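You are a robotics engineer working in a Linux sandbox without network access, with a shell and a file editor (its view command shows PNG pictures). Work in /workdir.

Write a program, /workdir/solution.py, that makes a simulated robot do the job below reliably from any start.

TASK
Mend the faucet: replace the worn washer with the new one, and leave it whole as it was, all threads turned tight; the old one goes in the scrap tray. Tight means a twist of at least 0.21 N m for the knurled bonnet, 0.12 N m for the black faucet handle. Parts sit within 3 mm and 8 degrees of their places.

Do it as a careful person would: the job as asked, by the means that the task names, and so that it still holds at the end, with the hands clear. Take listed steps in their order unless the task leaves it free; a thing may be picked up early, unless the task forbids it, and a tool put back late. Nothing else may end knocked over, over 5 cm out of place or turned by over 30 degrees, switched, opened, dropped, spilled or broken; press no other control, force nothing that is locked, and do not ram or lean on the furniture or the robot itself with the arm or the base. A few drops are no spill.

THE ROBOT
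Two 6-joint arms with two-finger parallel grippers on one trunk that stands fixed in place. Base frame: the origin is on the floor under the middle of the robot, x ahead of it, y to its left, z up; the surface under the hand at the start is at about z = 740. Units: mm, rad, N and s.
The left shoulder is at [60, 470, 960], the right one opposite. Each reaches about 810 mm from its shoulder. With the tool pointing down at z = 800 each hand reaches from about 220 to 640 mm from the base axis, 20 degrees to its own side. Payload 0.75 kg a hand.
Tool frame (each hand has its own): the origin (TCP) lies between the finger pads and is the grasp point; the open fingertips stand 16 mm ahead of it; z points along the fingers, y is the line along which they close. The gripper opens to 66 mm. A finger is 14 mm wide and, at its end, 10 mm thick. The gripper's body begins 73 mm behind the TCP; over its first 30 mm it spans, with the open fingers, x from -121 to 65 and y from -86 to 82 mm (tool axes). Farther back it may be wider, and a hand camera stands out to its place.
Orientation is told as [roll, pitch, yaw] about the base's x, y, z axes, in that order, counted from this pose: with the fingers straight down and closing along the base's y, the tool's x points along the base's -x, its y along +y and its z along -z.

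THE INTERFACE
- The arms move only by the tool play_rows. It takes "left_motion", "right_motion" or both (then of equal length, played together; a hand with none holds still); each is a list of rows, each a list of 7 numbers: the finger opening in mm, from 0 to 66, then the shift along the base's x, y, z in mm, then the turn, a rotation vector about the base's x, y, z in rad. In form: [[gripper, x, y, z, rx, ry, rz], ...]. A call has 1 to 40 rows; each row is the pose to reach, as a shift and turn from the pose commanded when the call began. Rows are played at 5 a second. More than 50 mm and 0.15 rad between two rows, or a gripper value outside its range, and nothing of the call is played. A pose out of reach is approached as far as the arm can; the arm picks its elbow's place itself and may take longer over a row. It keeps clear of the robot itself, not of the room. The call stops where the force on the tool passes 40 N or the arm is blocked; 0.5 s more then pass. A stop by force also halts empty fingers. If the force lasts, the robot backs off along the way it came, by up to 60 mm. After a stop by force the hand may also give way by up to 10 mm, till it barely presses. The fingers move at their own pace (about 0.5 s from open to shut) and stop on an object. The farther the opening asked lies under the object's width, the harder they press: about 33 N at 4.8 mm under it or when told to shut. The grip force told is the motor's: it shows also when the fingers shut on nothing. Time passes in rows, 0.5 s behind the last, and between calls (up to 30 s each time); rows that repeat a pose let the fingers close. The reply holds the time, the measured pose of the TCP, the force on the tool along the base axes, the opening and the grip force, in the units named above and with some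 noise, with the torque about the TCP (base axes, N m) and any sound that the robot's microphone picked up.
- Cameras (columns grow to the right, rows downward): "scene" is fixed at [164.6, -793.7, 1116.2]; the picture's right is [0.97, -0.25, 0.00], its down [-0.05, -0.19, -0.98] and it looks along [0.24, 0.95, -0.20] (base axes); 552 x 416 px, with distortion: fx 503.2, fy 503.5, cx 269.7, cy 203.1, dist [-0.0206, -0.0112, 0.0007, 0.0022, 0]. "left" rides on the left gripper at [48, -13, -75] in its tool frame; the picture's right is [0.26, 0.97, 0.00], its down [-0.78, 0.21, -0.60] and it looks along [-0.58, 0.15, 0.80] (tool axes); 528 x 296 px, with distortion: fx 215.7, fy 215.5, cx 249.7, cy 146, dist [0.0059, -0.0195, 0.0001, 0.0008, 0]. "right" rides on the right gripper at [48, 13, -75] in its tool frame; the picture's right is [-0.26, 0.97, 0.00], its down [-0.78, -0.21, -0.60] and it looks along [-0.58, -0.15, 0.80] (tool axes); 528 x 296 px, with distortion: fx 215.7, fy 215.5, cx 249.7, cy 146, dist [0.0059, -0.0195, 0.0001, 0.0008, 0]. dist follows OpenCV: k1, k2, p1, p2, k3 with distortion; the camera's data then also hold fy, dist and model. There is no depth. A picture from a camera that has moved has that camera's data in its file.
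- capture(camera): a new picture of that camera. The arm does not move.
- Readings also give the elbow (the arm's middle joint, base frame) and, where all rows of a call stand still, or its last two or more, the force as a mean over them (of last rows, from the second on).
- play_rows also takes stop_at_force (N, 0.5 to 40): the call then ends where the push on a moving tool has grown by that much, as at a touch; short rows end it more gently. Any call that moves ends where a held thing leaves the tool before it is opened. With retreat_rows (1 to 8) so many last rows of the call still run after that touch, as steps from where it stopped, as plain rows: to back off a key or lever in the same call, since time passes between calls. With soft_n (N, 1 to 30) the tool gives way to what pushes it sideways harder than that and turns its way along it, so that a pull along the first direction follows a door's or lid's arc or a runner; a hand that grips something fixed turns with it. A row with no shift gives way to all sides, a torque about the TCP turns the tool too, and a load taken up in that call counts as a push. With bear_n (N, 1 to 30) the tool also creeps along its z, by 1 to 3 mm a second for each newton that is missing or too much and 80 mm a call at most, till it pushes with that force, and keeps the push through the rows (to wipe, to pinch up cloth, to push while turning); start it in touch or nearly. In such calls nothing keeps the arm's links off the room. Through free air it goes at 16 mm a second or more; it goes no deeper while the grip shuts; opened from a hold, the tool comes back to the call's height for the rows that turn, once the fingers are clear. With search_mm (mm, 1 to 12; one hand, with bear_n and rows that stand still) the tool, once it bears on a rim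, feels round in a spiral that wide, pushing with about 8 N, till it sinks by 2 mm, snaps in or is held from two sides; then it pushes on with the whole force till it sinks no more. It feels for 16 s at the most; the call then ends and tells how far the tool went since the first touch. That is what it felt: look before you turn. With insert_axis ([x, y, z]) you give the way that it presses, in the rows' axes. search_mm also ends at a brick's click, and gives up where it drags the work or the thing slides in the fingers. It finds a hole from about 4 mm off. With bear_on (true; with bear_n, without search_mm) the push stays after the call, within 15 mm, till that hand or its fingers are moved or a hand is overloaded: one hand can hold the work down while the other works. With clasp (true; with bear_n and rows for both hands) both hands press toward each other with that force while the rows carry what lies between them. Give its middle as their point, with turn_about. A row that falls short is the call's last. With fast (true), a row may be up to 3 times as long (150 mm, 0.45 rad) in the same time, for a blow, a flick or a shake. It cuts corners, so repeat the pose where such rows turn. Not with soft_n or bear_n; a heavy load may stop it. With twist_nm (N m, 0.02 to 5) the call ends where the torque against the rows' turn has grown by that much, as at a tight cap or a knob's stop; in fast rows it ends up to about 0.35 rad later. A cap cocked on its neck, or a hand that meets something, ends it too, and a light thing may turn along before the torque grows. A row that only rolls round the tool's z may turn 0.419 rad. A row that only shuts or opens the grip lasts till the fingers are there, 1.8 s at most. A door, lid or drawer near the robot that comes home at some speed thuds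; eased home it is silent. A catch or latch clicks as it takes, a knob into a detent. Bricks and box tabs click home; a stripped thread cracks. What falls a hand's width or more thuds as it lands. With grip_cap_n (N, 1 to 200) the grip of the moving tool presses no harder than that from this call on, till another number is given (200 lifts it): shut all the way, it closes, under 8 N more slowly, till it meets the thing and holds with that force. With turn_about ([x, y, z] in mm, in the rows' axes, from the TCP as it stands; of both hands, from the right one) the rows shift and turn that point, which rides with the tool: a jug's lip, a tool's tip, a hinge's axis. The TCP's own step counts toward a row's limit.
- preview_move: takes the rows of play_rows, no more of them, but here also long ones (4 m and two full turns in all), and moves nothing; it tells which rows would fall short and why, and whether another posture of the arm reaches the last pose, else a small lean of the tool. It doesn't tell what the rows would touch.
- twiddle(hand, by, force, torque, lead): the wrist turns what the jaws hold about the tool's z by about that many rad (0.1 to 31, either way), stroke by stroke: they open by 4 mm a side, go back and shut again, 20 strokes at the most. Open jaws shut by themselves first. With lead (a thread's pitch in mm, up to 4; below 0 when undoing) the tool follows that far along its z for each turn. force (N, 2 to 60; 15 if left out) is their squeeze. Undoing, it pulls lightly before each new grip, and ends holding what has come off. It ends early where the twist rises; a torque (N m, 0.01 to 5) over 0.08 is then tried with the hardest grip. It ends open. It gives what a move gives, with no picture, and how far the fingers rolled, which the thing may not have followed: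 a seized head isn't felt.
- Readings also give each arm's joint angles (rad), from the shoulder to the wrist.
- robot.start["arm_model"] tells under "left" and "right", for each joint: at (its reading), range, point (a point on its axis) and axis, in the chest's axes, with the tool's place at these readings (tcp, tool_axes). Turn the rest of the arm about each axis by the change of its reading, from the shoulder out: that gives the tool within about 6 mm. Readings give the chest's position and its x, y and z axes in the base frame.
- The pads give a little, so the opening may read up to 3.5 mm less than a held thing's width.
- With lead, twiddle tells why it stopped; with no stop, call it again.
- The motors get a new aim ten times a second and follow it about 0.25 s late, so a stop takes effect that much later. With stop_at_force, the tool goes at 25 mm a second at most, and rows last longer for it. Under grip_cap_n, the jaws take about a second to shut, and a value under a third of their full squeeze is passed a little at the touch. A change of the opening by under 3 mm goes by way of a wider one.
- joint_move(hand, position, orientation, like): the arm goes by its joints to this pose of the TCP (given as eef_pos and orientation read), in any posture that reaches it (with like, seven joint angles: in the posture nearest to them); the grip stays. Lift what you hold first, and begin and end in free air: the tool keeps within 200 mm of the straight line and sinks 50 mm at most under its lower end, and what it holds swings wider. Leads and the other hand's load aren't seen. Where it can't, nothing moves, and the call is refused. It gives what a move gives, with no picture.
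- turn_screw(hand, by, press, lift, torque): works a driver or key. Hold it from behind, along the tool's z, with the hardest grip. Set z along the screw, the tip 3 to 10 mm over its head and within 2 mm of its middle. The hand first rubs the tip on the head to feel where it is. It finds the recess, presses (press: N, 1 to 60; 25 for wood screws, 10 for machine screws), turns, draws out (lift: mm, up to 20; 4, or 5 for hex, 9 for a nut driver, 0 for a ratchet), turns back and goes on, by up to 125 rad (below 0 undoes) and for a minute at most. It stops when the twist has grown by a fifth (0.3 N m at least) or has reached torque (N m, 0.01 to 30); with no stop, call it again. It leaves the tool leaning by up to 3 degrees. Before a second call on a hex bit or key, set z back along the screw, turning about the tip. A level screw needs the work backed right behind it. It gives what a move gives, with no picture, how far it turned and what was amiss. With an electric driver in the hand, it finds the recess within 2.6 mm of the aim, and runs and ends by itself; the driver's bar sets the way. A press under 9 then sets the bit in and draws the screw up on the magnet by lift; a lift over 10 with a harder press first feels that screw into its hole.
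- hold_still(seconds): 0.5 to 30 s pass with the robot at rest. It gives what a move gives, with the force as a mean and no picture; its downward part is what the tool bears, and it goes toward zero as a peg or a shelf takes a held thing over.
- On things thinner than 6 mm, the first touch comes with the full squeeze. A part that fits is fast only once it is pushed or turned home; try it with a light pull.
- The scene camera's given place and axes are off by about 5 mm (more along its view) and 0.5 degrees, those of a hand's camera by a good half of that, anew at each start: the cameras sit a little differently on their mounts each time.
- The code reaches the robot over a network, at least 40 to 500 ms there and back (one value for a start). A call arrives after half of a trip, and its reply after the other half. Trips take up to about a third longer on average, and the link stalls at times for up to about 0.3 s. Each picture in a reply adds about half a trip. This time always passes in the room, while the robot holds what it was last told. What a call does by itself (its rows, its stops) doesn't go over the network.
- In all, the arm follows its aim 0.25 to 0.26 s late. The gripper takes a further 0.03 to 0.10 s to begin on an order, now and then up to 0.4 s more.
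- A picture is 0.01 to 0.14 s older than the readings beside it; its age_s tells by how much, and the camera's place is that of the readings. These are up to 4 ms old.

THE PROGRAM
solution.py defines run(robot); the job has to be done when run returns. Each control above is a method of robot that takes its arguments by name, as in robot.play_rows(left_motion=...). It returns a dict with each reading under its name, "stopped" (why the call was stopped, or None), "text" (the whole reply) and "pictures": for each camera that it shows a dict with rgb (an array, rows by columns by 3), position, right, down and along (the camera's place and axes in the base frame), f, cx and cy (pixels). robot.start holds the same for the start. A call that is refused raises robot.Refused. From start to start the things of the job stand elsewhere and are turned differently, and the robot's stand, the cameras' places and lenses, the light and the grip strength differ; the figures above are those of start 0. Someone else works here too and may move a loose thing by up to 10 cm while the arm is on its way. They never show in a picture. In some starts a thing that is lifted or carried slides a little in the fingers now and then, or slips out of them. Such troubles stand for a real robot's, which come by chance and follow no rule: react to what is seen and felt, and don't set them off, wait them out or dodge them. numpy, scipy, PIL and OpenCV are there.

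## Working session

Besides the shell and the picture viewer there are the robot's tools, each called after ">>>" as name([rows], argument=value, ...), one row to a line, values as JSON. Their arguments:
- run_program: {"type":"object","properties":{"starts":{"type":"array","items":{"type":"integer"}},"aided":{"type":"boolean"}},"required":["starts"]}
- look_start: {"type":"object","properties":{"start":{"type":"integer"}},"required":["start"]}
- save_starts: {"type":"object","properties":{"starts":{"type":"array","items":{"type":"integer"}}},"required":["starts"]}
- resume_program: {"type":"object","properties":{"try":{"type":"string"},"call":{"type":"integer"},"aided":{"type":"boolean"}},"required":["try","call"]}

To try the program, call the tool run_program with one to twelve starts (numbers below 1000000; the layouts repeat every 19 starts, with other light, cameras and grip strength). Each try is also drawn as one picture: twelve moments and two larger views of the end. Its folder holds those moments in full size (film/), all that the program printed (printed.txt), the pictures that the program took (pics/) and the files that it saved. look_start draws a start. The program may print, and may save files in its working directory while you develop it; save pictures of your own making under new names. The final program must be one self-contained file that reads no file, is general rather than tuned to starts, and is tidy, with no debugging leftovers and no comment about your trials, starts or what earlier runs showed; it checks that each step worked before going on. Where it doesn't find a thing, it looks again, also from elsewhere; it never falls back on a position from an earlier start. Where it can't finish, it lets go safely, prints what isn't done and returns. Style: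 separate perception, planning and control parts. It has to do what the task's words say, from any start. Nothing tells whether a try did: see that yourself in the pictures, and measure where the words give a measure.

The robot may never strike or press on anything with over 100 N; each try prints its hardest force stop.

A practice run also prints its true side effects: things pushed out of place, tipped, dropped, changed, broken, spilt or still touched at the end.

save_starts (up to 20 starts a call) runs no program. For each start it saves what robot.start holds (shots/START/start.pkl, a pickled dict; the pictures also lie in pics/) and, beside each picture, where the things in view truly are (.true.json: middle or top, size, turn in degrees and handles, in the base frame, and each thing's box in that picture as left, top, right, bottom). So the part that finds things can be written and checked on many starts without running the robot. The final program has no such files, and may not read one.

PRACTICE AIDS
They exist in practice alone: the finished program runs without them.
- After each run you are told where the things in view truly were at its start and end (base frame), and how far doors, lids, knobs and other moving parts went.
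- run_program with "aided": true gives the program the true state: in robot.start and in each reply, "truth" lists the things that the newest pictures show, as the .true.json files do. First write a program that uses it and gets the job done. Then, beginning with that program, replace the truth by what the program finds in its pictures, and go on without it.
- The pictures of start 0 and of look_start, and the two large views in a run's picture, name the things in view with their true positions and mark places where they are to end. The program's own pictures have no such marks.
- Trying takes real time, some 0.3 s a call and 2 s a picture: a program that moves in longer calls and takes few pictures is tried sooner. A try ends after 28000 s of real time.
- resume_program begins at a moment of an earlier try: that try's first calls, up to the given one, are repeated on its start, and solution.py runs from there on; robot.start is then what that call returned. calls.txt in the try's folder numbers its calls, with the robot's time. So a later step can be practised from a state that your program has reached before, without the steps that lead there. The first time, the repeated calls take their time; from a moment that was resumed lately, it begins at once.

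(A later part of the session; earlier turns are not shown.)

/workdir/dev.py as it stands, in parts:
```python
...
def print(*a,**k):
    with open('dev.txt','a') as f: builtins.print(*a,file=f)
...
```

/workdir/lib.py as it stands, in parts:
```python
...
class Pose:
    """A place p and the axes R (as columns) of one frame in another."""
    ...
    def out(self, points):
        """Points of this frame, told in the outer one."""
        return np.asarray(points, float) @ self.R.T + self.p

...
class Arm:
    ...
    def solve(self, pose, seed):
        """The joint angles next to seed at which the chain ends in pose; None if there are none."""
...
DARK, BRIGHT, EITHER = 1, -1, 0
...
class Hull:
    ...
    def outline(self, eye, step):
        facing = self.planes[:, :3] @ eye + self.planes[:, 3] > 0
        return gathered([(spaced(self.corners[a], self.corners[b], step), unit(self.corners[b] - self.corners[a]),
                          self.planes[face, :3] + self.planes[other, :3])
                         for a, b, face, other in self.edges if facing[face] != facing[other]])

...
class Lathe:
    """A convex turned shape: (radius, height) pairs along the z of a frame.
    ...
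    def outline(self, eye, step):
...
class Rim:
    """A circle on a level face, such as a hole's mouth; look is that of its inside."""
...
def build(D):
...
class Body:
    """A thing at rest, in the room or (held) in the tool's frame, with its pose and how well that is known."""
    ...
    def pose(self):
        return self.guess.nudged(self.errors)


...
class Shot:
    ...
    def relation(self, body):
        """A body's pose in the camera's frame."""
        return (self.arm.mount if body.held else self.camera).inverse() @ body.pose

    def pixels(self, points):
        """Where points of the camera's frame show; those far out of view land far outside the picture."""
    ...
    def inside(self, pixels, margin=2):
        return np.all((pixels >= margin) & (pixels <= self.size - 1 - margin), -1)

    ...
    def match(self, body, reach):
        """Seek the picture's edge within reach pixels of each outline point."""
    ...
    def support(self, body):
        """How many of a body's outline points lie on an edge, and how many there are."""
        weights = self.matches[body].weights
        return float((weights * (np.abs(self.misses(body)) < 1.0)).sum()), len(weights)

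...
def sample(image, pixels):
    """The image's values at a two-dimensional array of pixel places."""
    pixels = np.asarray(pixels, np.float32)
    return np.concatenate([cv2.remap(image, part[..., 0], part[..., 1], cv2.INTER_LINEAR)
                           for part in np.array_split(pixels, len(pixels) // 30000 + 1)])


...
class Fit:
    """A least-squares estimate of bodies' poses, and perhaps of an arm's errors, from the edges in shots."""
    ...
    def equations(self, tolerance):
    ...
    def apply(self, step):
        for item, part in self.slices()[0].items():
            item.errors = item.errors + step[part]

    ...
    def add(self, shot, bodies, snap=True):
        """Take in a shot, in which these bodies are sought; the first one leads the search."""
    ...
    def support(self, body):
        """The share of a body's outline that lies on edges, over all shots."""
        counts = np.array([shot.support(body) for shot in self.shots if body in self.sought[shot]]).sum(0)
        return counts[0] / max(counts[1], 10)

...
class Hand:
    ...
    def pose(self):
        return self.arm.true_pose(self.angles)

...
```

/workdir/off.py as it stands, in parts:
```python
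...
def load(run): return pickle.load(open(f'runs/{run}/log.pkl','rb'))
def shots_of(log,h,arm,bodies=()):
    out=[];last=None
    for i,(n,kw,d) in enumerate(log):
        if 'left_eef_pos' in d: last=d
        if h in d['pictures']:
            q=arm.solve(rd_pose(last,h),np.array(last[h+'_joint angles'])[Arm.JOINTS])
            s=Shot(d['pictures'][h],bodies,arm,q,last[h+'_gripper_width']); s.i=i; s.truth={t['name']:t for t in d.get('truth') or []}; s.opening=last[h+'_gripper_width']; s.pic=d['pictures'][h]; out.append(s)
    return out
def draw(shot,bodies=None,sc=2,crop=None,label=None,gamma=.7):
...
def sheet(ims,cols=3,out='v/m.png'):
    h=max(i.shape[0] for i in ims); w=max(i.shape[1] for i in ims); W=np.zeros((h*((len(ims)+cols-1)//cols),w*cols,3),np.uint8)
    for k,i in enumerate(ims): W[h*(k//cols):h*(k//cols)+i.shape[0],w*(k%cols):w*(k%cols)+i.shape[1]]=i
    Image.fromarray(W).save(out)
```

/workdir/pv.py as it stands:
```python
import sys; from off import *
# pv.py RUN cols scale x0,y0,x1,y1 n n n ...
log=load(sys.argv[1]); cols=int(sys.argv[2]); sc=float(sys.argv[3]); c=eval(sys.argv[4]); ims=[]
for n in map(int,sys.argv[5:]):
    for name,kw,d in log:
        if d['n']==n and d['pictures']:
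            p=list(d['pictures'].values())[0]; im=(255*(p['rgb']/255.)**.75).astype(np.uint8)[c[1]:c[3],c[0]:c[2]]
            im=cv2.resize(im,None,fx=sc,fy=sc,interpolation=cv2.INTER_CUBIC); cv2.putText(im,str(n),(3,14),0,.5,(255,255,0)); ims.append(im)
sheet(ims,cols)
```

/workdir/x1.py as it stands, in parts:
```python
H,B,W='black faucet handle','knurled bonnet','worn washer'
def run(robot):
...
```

```bash
cd /workdir; ls runs | tail -1; sed 's/ c \[.*//; s/black faucet //' runs/010*/dev.txt | cut -c1-200
```

```text
010_start2
 # 239 p [394.88 -65.75 890.37] tilt [-0.19  0.55] yaw 50 w 28.3 33.3 F [7.2, 9.2, 1.5] [-0.18, 0.2, 0.03]
   truth # 240 knurled bonnet [399.0, -61.0, 878.0] 145.0 1 [868.0, 888.0] [30.0, 30.0, 20.0]
 # 242 p [394.62 -66.22 904.49] tilt [0.02 0.23] yaw 50 w 28.3 32.4 F [2.1, 1.6, -2.1] [0.33, -0.08, 0.0]
   truth # 243 knurled bonnet [398.0, -61.0, 892.0] 145.0 0 [882.0, 902.0] [30.0, 30.0, 20.0]
   truth # 243 worn washer [400.0, -60.0, 856.0] -90.0 0 [852.0, 860.0] [20.0, 19.0, 8.0]
 # 245 p [394.59 -64.8  921.2 ] tilt [ 0.48 -0.03] yaw 51 w 28.3 32.4 F [8.3, 9.4, -0.1] [-0.01, -0.17, 0.0]
   truth # 246 knurled bonnet [399.0, -60.0, 909.0] 145.0 1 [899.0, 919.0] [30.0, 30.0, 20.0]
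   truth # 246 worn washer [400.0, -60.0, 856.0] -90.0 0 [852.0, 860.0] [20.0, 19.0, 8.0]
 # 249 p [299.84 -70.19 782.56] tilt [-0.53 -0.27] yaw 59 w 28.3 32.9 F [-4.4, -5.9, -1.5] [0.33, -0.1, -0.04]
   truth # 250 knurled bonnet [303.0, -66.0, 770.0] 154.0 1 [760.0, 780.0] [30.0, 30.0, 20.0]
down 22 # 251 p [301.04 -70.78 767.48] tilt [ 0.07 -0.17] yaw 59 w 28.3 32.7 F [0.5, 0.0, -4.5] [0.27, -0.04, -0.09]
   truth # 252 knurled bonnet [304.0, -66.0, 755.0] 154.0 0 [745.0, 765.0] [30.0, 30.0, 20.0]
down 18 # 253 p [299.34 -69.56 765.36] tilt [-0.03  0.03] yaw 59 w 28.3 33.0 F [-2.9, -4.1, 0.8] [-0.18, 0.05, -0.02]
   truth # 254 knurled bonnet [303.0, -65.0, 753.0] 154.0 0 [743.0, 763.0] [30.0, 30.0, 20.0]
down 14 # 255 p [300.11 -68.93 762.33] tilt [0.12 0.27] yaw 59 w 28.3 33.4 F [1.4, 2.0, 0.1] [-0.25, 0.07, 0.02]
   truth # 256 knurled bonnet [303.0, -64.0, 750.0] 154.0 0 [740.0, 760.0] [30.0, 30.0, 20.0]
   truth # 259 knurled bonnet [304.0, -64.0, 750.0] 154.0 0 [740.0, 760.0] [30.0, 30.0, 20.0]
   truth # 261 knurled bonnet [304.0, -64.0, 750.0] 154.0 0 [740.0, 760.0] [30.0, 30.0, 20.0]
   truth # 263 knurled bonnet [304.0, -64.0, 750.0] 154.0 0 [740.0, 760.0] [30.0, 30.0, 20.0]
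   truth # 265 worn washer [400.0, -60.0, 856.0] -90.0 0 [852.0, 860.0] [20.0, 19.0, 8.0]
   truth # 267 worn washer [400.0, -60.0, 856.0] -90.0 0 [852.0, 860.0] [20.0, 19.0, 8.0]
   truth # 269 worn washer [400.0, -60.0, 856.0] -90.0 0 [852.0, 860.0] [20.0, 19.0, 8.0]
   truth # 271 worn washer [400.0, -60.0, 856.0] -90.0 0 [852.0, 860.0] [20.0, 19.0, 8.0]
   truth # 273 worn washer [400.0, -60.0, 856.0] -90.0 0 [852.0, 860.0] [20.0, 19.0, 8.0]
dict_keys(['new washer', 'knurled bonnet', 'handle', 'scrap', 'scrap tray', 'washer block', 'leaflet', 'teal tap handle', 'yellow pressure knob', 'blue relief valve', 'valve rest', 'keg lid', 'grey ga
{'name': 'worn washer', 'centre': [400.0, -60.0, 856.0], 'size': [20.0, 19.0, 8.0], 'yaw': -90.0, 'tilt': 0, 'foot_top_z': [852.0, 860.0]}
   truth # 275 worn washer [400.0, -60.0, 856.0] -90.0 0 [852.0, 860.0] [20.0, 19.0, 8.0]
   truth # 278 worn washer [400.0, -60.0, 856.0] -90.0 0 [852.0, 860.0] [20.0, 19.0, 8.0]
gripped # 279 p [394.36 -65.79 872.49] tilt [-0.01 -0.12] yaw 50 w 18.5 33.1 F [0.3, 0.8, 0.6] [-0.06, 0.13, -0.03]
   truth # 280 worn washer [399.0, -59.0, 856.0] -91.0 0 [852.0, 860.0] [20.0, 19.0, 8.0]
up 10 # 281 p [394.95 -65.43 882.35] tilt [0.15 0.04] yaw 50 w 18.5 32.8 F [7.3, 10.2, 1.1] [-0.14, 0.25, -0.02]
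   truth # 282 worn washer [400.0, -59.0, 866.0] -91.0 0 [862.0, 870.0] [20.0, 19.0, 8.0]
up 25 # 283 p [394.96 -65.68 893.58] tilt [-0.07 -0.22] yaw 50 w 18.5 33.0 F [11.8, 13.2, 0.0] [-0.25, 0.09, 0.01]
   truth # 284 worn washer [400.0, -59.0, 877.0] -91.0 0 [873.0, 881.0] [20.0, 19.0, 8.0]
up 45 # 285 p [395.48 -64.47 914.88] tilt [-0.1  -0.27] yaw 50 w 18.5 33.1 F [2.9, 4.0, 0.4] [0.08, -0.03, 0.02]
   truth # 286 worn washer [400.0, -58.0, 899.0] -91.0 0 [895.0, 903.0] [20.0, 19.0, 8.0]
up 55 # 287 p [395.67 -64.11 925.84] tilt [-0.03 -0.11] yaw 50 w 18.5 33.3 F [3.9, 5.5, -0.2] [0.14, -0.02, -0.08]
   truth # 288 worn washer [401.0, -58.0, 910.0] -91.0 0 [906.0, 914.0] [20.0, 19.0, 8.0]
over 0 # 293 p [394.16 -65.1  922.74] tilt [-0.19 -0.12] yaw 50 w 18.5 33.1 F [-2.2, -2.5, -3.3] [0.18, -0.05, 0.0]
down # 294 p [395.35 -65.61 900.76] tilt [-0.   -0.14] yaw 50 w 18.5 33.3 F [8.6, 9.5, -0.3] [0.01, 0.01, -0.01]
   truth # 295 worn washer [400.0, -59.0, 885.0] -90.0 0 [881.0, 889.0] [20.0, 19.0, 8.0]
over 1.5 # 297 p [395.96 -65.5  922.7 ] tilt [ 0.49 -0.03] yaw 50 w 18.5 32.9 F [-0.3, -0.4, -2.3] [0.07, 0.04, -0.03]
down # 298 p [396.12 -64.95 911.74] tilt [0.39 0.5 ] yaw 51 w 18.6 33.2 F [2.1, 2.6, 4.9] [-0.27, 0.11, 0.01]
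   truth # 299 worn washer [401.0, -59.0, 896.0] -91.0 9 [890.0, 902.0] [20.0, 19.0, 8.0]
over 2.5 # 301 p [396.64 -65.7  922.3 ] tilt [0.4  0.05] yaw 50 w 18.6 33.0 F [-3.4, -3.8, -2.7] [0.2, -0.05, -0.02]
down # 302 p [395.46 -65.63 903.78] tilt [-0.12 -0.27] yaw 51 w 18.6 33.1 F [-7.9, -9.7, -4.1] [0.22, -0.14, 0.0]
   truth # 303 worn washer [400.0, -59.0, 889.0] -91.0 12 [882.0, 895.0] [20.0, 19.0, 8.0]
over 3.5 # 309 p [398.43 -65.59 922.25] tilt [ 0.21 -0.17] yaw 50 w 18.6 32.6 F [-1.9, -2.2, -1.9] [0.07, 0.0, -0.01]
down # 310 p [398.22 -63.65 912.82] tilt [0.46 0.67] yaw 51 w 18.6 32.6 F [-3.6, -4.0, 6.8] [0.01, -0.14, 0.05]
   truth # 311 worn washer [403.0, -58.0, 898.0] -91.0 14 [891.0, 905.0] [20.0, 19.0, 8.0]
```

```bash
cd /workdir; python pv.py 010_start2 4 2 160,40,360,240 240 246 250 259 261 263 265 267 269 271 275 278 280 288 295 299
```

```text
(no output)
```

View /workdir/v/m.png

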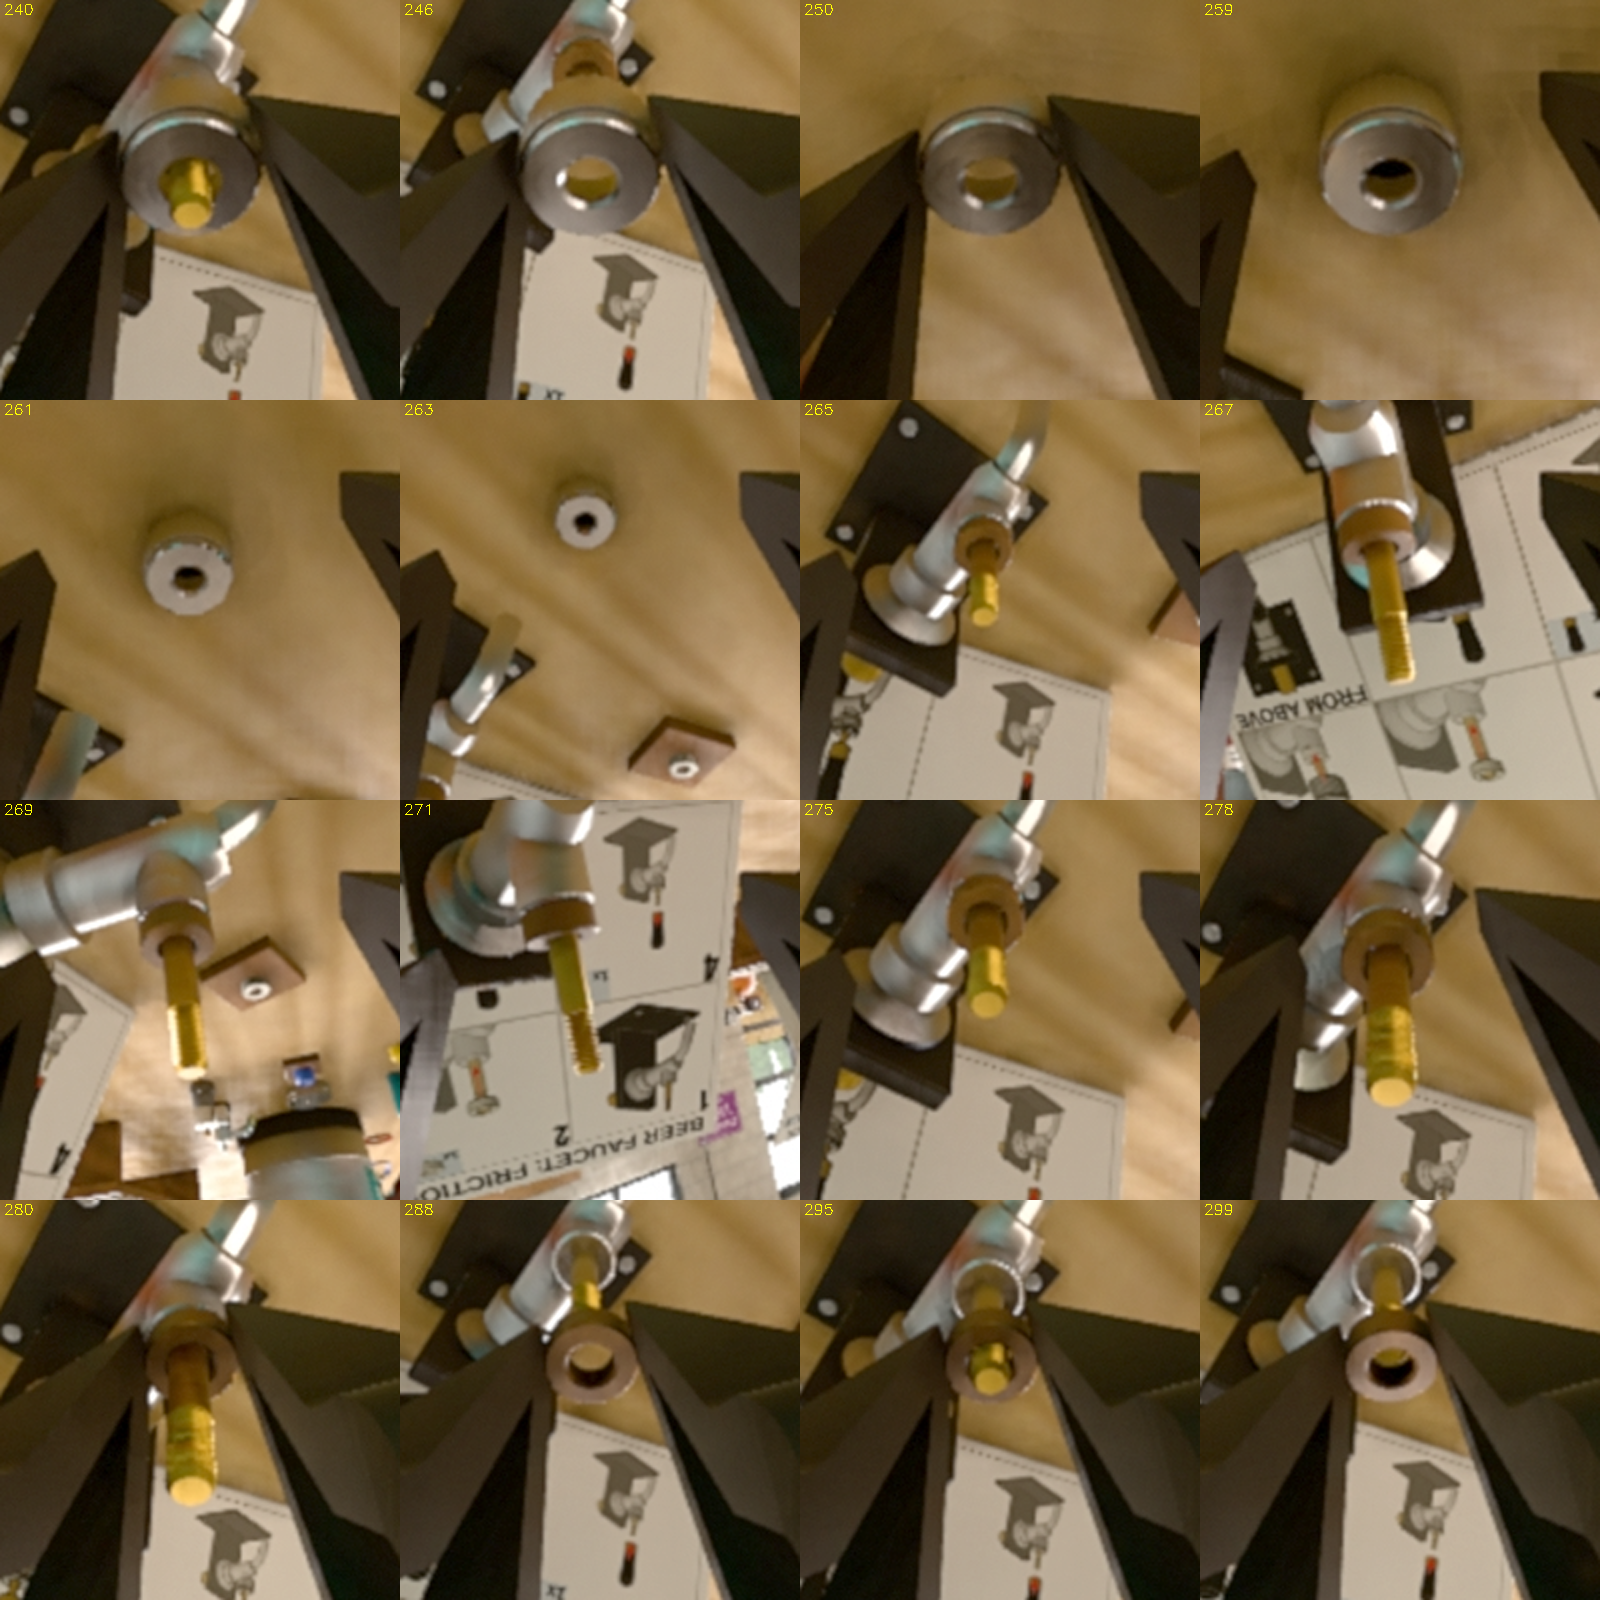

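```bash
cd /workdir
cat > dims.py <<'EOF'
from off import *
import dev_load
D=dict(px0=0, px1=100, pw=50, pz=4, ux0=59, ux1=70, uw=30, uz=119, bz=85, br=12, cr=16, cx0=35.6, cx1=47.6, fr=24.1,
         sr=10.8, sx=106.5, bonr=15, stemr=4, ferr=11.3, fz=18.5, hr0=10.4, hr1=14, hz1=65, hr2=10.2, hz2=74, bx0=-15,
         scx0=10, scx1=90, scy=40, scr=4, scz=5, hole=6, bonz=20, bonz0=104, hz0=140, neck=11, neckz=112, thr=4.5, thz0=135, thz1=152, wr=10, wz=8, whole=5.5, bch=1.5, btop=13.5,
         tx0=-1.2, tx1=8.0, tz=13.0, ix0=-6.5, ix1=18.5, ox1=17.5, oy=10.0)
if os.path.exists('dims.json'): D.update(json.load(open('dims.json')))
def parts(D):
    g=type('G',(),D); stand,_,handle,fingers=build(D)
    stand=stand[:-2]+[Lathe([(g.neck,g.bz),(g.neck,g.neckz)],EITHER,joined=(0,)),Lathe([(g.stemr,g.neckz),(g.stemr,g.thz0)],EITHER,joined=(0,1)),Lathe([(g.thr,g.thz0),(g.thr,g.thz1)],EITHER,joined=(0,))]
    bonnet=[Lathe([(g.bonr,0),(g.bonr,g.bonz-g.bch),(g.btop,g.bonz)],EITHER,Pose((0,0,g.bonz0))),Rim(g.hole,(0,0,g.bonz0+g.bonz),EITHER)]
    washer=[Lathe([(g.wr,g.neckz),(g.wr,g.neckz+g.wz)],EITHER),Rim(g.whole,(0,0,g.neckz+g.wz),EITHER)]
    return dict(whole=stand+bonnet+handle,bonnet=stand+bonnet,washer=stand+washer),fingers
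j=dev_load.loads('runs/009_start2/ck234.pkl'); arm=j.h.arm
sets=[]
def take(run,ns,state,arm,body):
    log=load(run); S=shots_of(log,'right',arm,[body])
    return [(s,state) for s in S if ns is None or log[s.i][2].get('n',s.i) in ns]
P,_=parts(D)
fa=Body(P['whole'],j.faucet.pose,(3,3,3,0,0,.02))
L=take('008_start2',range(1,24),'whole',arm,fa)+take('009_start2',(148,150,152,154,157,160),'bonnet',arm,fa)+take('010_start2',(265,267,269,271,273,275,278),'washer',arm,fa)
fit=Fit([arm,fa])
for s,st in L:
    fa.solids=P[st]; fit.add(s,[fa],snap=False)
def refit():
    for it in range(2):
        for s,st in L: fa.solids=P[st]; s.match(fa,2)
        fit.apply(np.linalg.solve(*fit.equations(.6)))
    print(fa.pose.p,np.degrees(arm.errors[:6]),arm.errors[6:9],fit.support(fa))
def grad(s):
    if not hasattr(s,'G'):
        s.G=[np.gradient(s.smooth,axis=1),np.gradient(s.smooth,axis=0)]
    return s.G
def score(s,body):
    Pn,n,l=s.outline(body); u=s.pixels(s.relation(body).out(Pn)); k=s.inside(u,3); u,n,l=u[k],n[k],l[k]
    if not len(u): return 0
    gx,gy=[sample(G,u[None])[0] for G in grad(s)]; g=gx*n[:,:1]+gy*n[:,1:]
    v=np.where(l==0,np.linalg.norm(g,axis=1),l*g.sum(1)/1.73)/(sample(s.smooth,u[None])[0].mean(1)+.04)
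    return np.minimum(v,.3).sum()
def scan(name,states,rng=1.5,finger=False):
    xs=D[name]+np.linspace(-rng,rng,13); ys=[]
    for x in xs:
        Q,F=parts({**D,name:x}); y=0
        for s,st in L:
            if st in states:
                fa.solids=Q[st]
                if finger:
                    for f,side in zip(s.fingers,(-1,1)): f.solids=F[side]
                    y+=sum(score(s,f) for f in s.fingers)
                else: y+=score(s,fa)
        ys.append(y)
    ys=np.array(ys); k=np.convolve(np.pad(ys,1,'edge'),[1,2,1],'valid').argmax(); print(name,D[name],'->',round(xs[k],2),np.round(ys-ys.min(),0).astype(int)); D[name]=round(float(xs[k]),2)
if __name__=='__main__':
    refit()
    for n in ('thr','stemr','thz1','neck','wr','wz','whole'): scan(n,['washer'],3 if n=='thz1' else 1.5)
    for n in ('thz1','bonr','hole','bonz','bch','btop'): scan(n,['bonnet'],3 if n=='thz1' else 1.5)
    for n in ('ferr','fz','hr0','hr1','hz1','hr2','hz2','scr','scz','pz'): scan(n,['whole'])
    for n in ('tx0','tx1','tz','ix0','ix1','ox1'): scan(n,['whole'],finger=True)
    json.dump(D,open('dims.json','w'))
    P,F=parts(D); refit(); ims=[]
    for s,st in L[-13::2]+L[7:8]:
        fa.solids=P[st]
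        for f,side in zip(s.fingers,(-1,1)): f.solids=F[side]
        ims.append(draw(s,sc=2,crop=(160,20,360,250)))
    sheet(ims,4)
EOF
cat > dev_load.py <<'EOF'
import pickle, lib
class J: pass
class Un(pickle.Unpickler):
    def persistent_load(s,p): return None if p=='robot' else getattr(lib,p[4:],J)
def loads(n): return Un(open(n,'rb')).load()
EOF
time OMP_NUM_THREADS=1 python dims.py
```

```text
[395.98 -63.45 741.22] [-0.1  -0.09  0.1  -1.23  1.85 -1.67] [-2.87 -2.96  1.67] 0.7256530744305532
thr 4.5 -> 4.0 [31 32 35 37 37 35 31 27 23 21 17 12  0]
stemr 4 -> 4.0 [ 0  1  3  7 11 15 16 15 11  7  7  6  3]
thz1 152 -> 155.0 [ 0  0  1  3  3  4  5  5  6  8  9 11 13]
neck 11 -> 10.5 [ 0  6  8 11 13 12  8  6  5  5  4  6  3]
wr 10 -> 9.75 [16 24 35 43 49 52 53 47 38 24 12  5  0]
wz 8 -> 7.75 [ 4  6  7  8 10 12 12 10  8  6  4  2  0]
whole 5.5 -> 5.75 [ 0  1  3  7 11 15 18 19 18 15 10  6  2]
thz1 155.0 -> 156.0 [0 1 2 3 4 5 7 8 8 8 5 4 3]
bonr 15 -> 14.5 [13 19 25 31 34 33 27 21 16 14  8  5  0]
hole 6 -> 6.0 [ 0  1  5  8 10 12 12 12 11 10  7  5  2]
bonz 20 -> 19.25 [12 14 15 15 15 15 13 12 10  7  5  3  0]
bch 1.5 -> 2.75 [ 0  1  3  4  6  7  7  9  9  9 11 10  9]
btop 13.5 -> 13.5 [ 2  3  4  6  9 10 11  9  7  4  0  0  1]
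ferr 11.3 -> 11.55 [ 0  6 13 18 21 23 24 25 23 19 14  7  3]
fz 18.5 -> 19.0 [ 0  6 11 14 16 17 18 19 19 19 17 18 19]
hr0 10.4 -> 9.4 [60 62 62 62 61 58 56 51 47 42 31 17  0]
hr1 14 -> 13.75 [34 38 42 44 45 45 44 42 38 29 20 10  0]
hz1 65 -> 66.0 [1 1 2 1 0 0 1 1 1 2 2 2 1]
hr2 10.2 -> 8.7 [33 31 27 24 20 16 12  8  5  2  1  0  1]
hz2 74 -> 72.5 [26 26 26 25 24 23 21 18 14 10  6  2  0]
scr 4 -> 5.25 [ 0  2  5  6  8  9 10 11 12 12 12 13 13]
scz 5 -> 6.5 [ 0 47 48 48 49 50 51 52 52 53 54 54 55]
pz 4 -> 5.5 [0 1 2 1 1 2 3 4 4 3 3 3 4]
tx0 -1.2 -> -0.45 [3 0 1 3 4 6 4 6 8 9 6 2 0]
tx1 8.0 -> 9.5 [  0   1   7  11  15  24  37  47  57  73  98 115 120]
tz 13.0 -> 13.25 [ 0  8 16 25 34 41 43 44 45 42 40 38 33]
ix0 -6.5 -> -8.0 [12 12 12 11  9  5  1  0  1  2  5  8 13]
ix1 18.5 -> 19.75 [ 1  1  1  1  1  1  1  1  1  1  1 13  0]
ox1 17.5 -> 17.5 [ 0  4 10 19 35 60 75 57 47 39 30 16  3]
[395.83 -63.91 741.92] [-0.07 -0.13  0.1  -1.29  1.94 -1.8 ] [-2.77 -3.36  1.34] 0.725578048701702/workdir/lib.py:281: RuntimeWarning: divide by zero encountered in scalar divide
  cosine = (r0 - (eye[2] - h0) * normal[1] / normal[0]) / (length(eye[:2]) + 1e-9)
/workdir/lib.py:261: RuntimeWarning: divide by zero encountered in scalar divide
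  flare = (r1 - r0) / (h1 - h0)
/workdir/lib.py:265: RuntimeWarning: invalid value encountered in divide
  along = np.array([near, far, np.clip(-b / a, near, far)])
/workdir/lib.py:266: RuntimeWarning: invalid value encountered in add
  hidden |= (far > near) & ((a * along ** 2 + 2 * b * along).min(0) + eye[:2] @ eye[:2] < radius ** 2)

real	1m6.785s
user	1m4.807s
sys	0m1.948s
```

View /workdir/v/m.png

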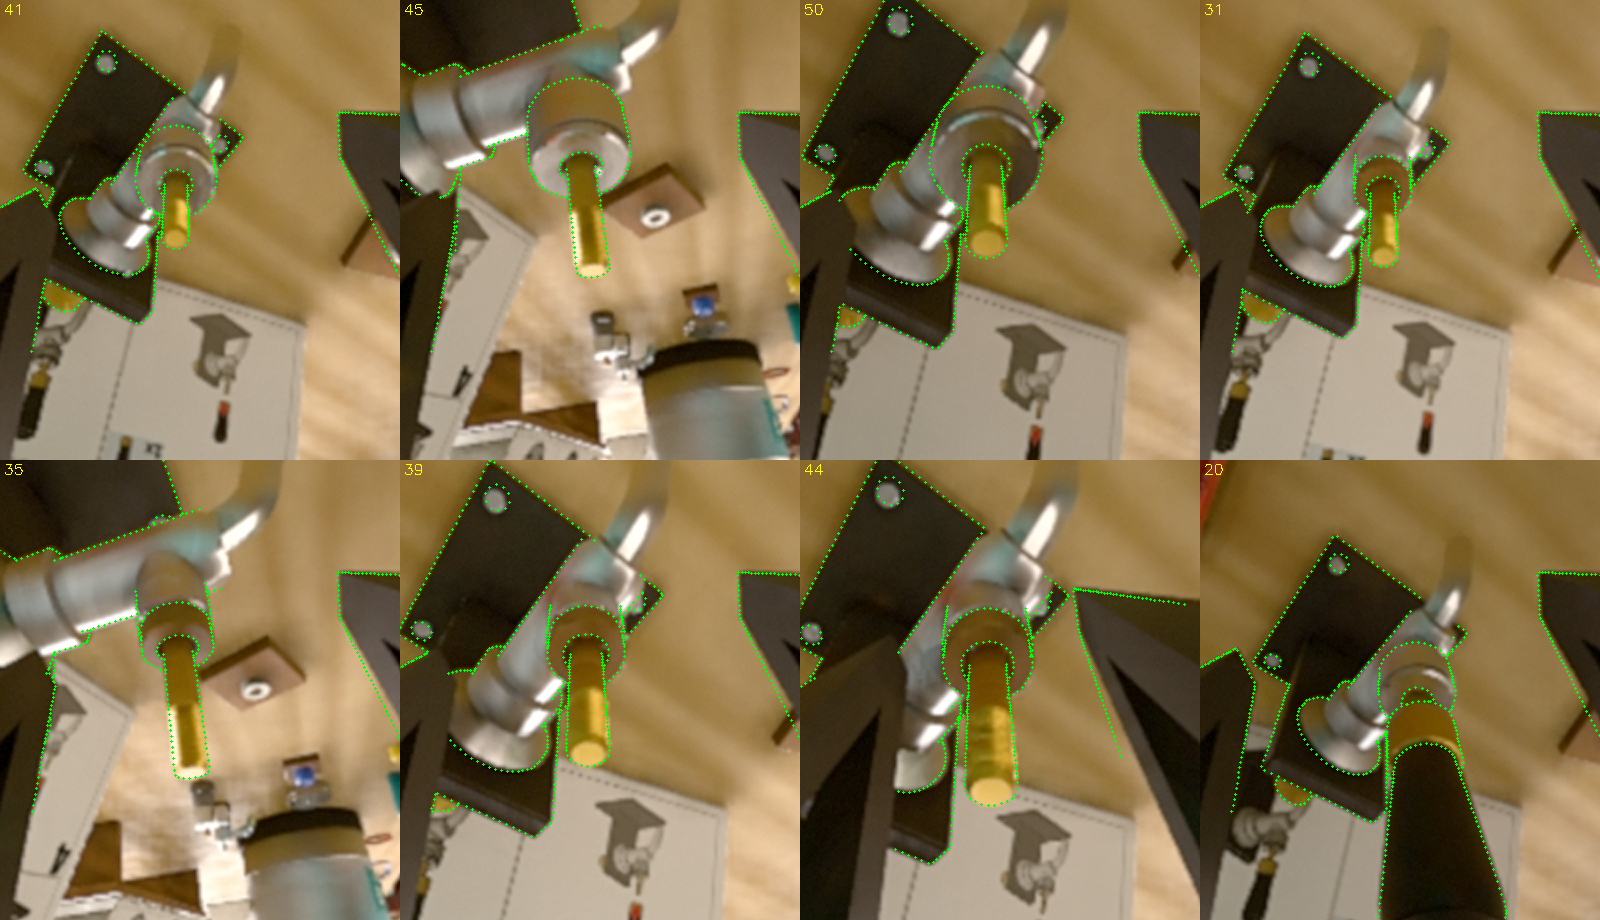

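```bash
cd /workdir; OMP_NUM_THREADS=1 python -c "
from off import *
ims=[]
for s in range(19):
    d=pickle.load(open(f'shots/{s}/start.pkl','rb')); im=cv2.resize(d['pictures']['left' if s%2 else 'right']['rgb'],None,fx=.72,fy=.72,interpolation=cv2.INTER_AREA); cv2.putText(im,str(s),(3,14),0,.5,(255,255,0)); ims.append(im)
sheet(ims,4)"
```

```text
(no output)
```

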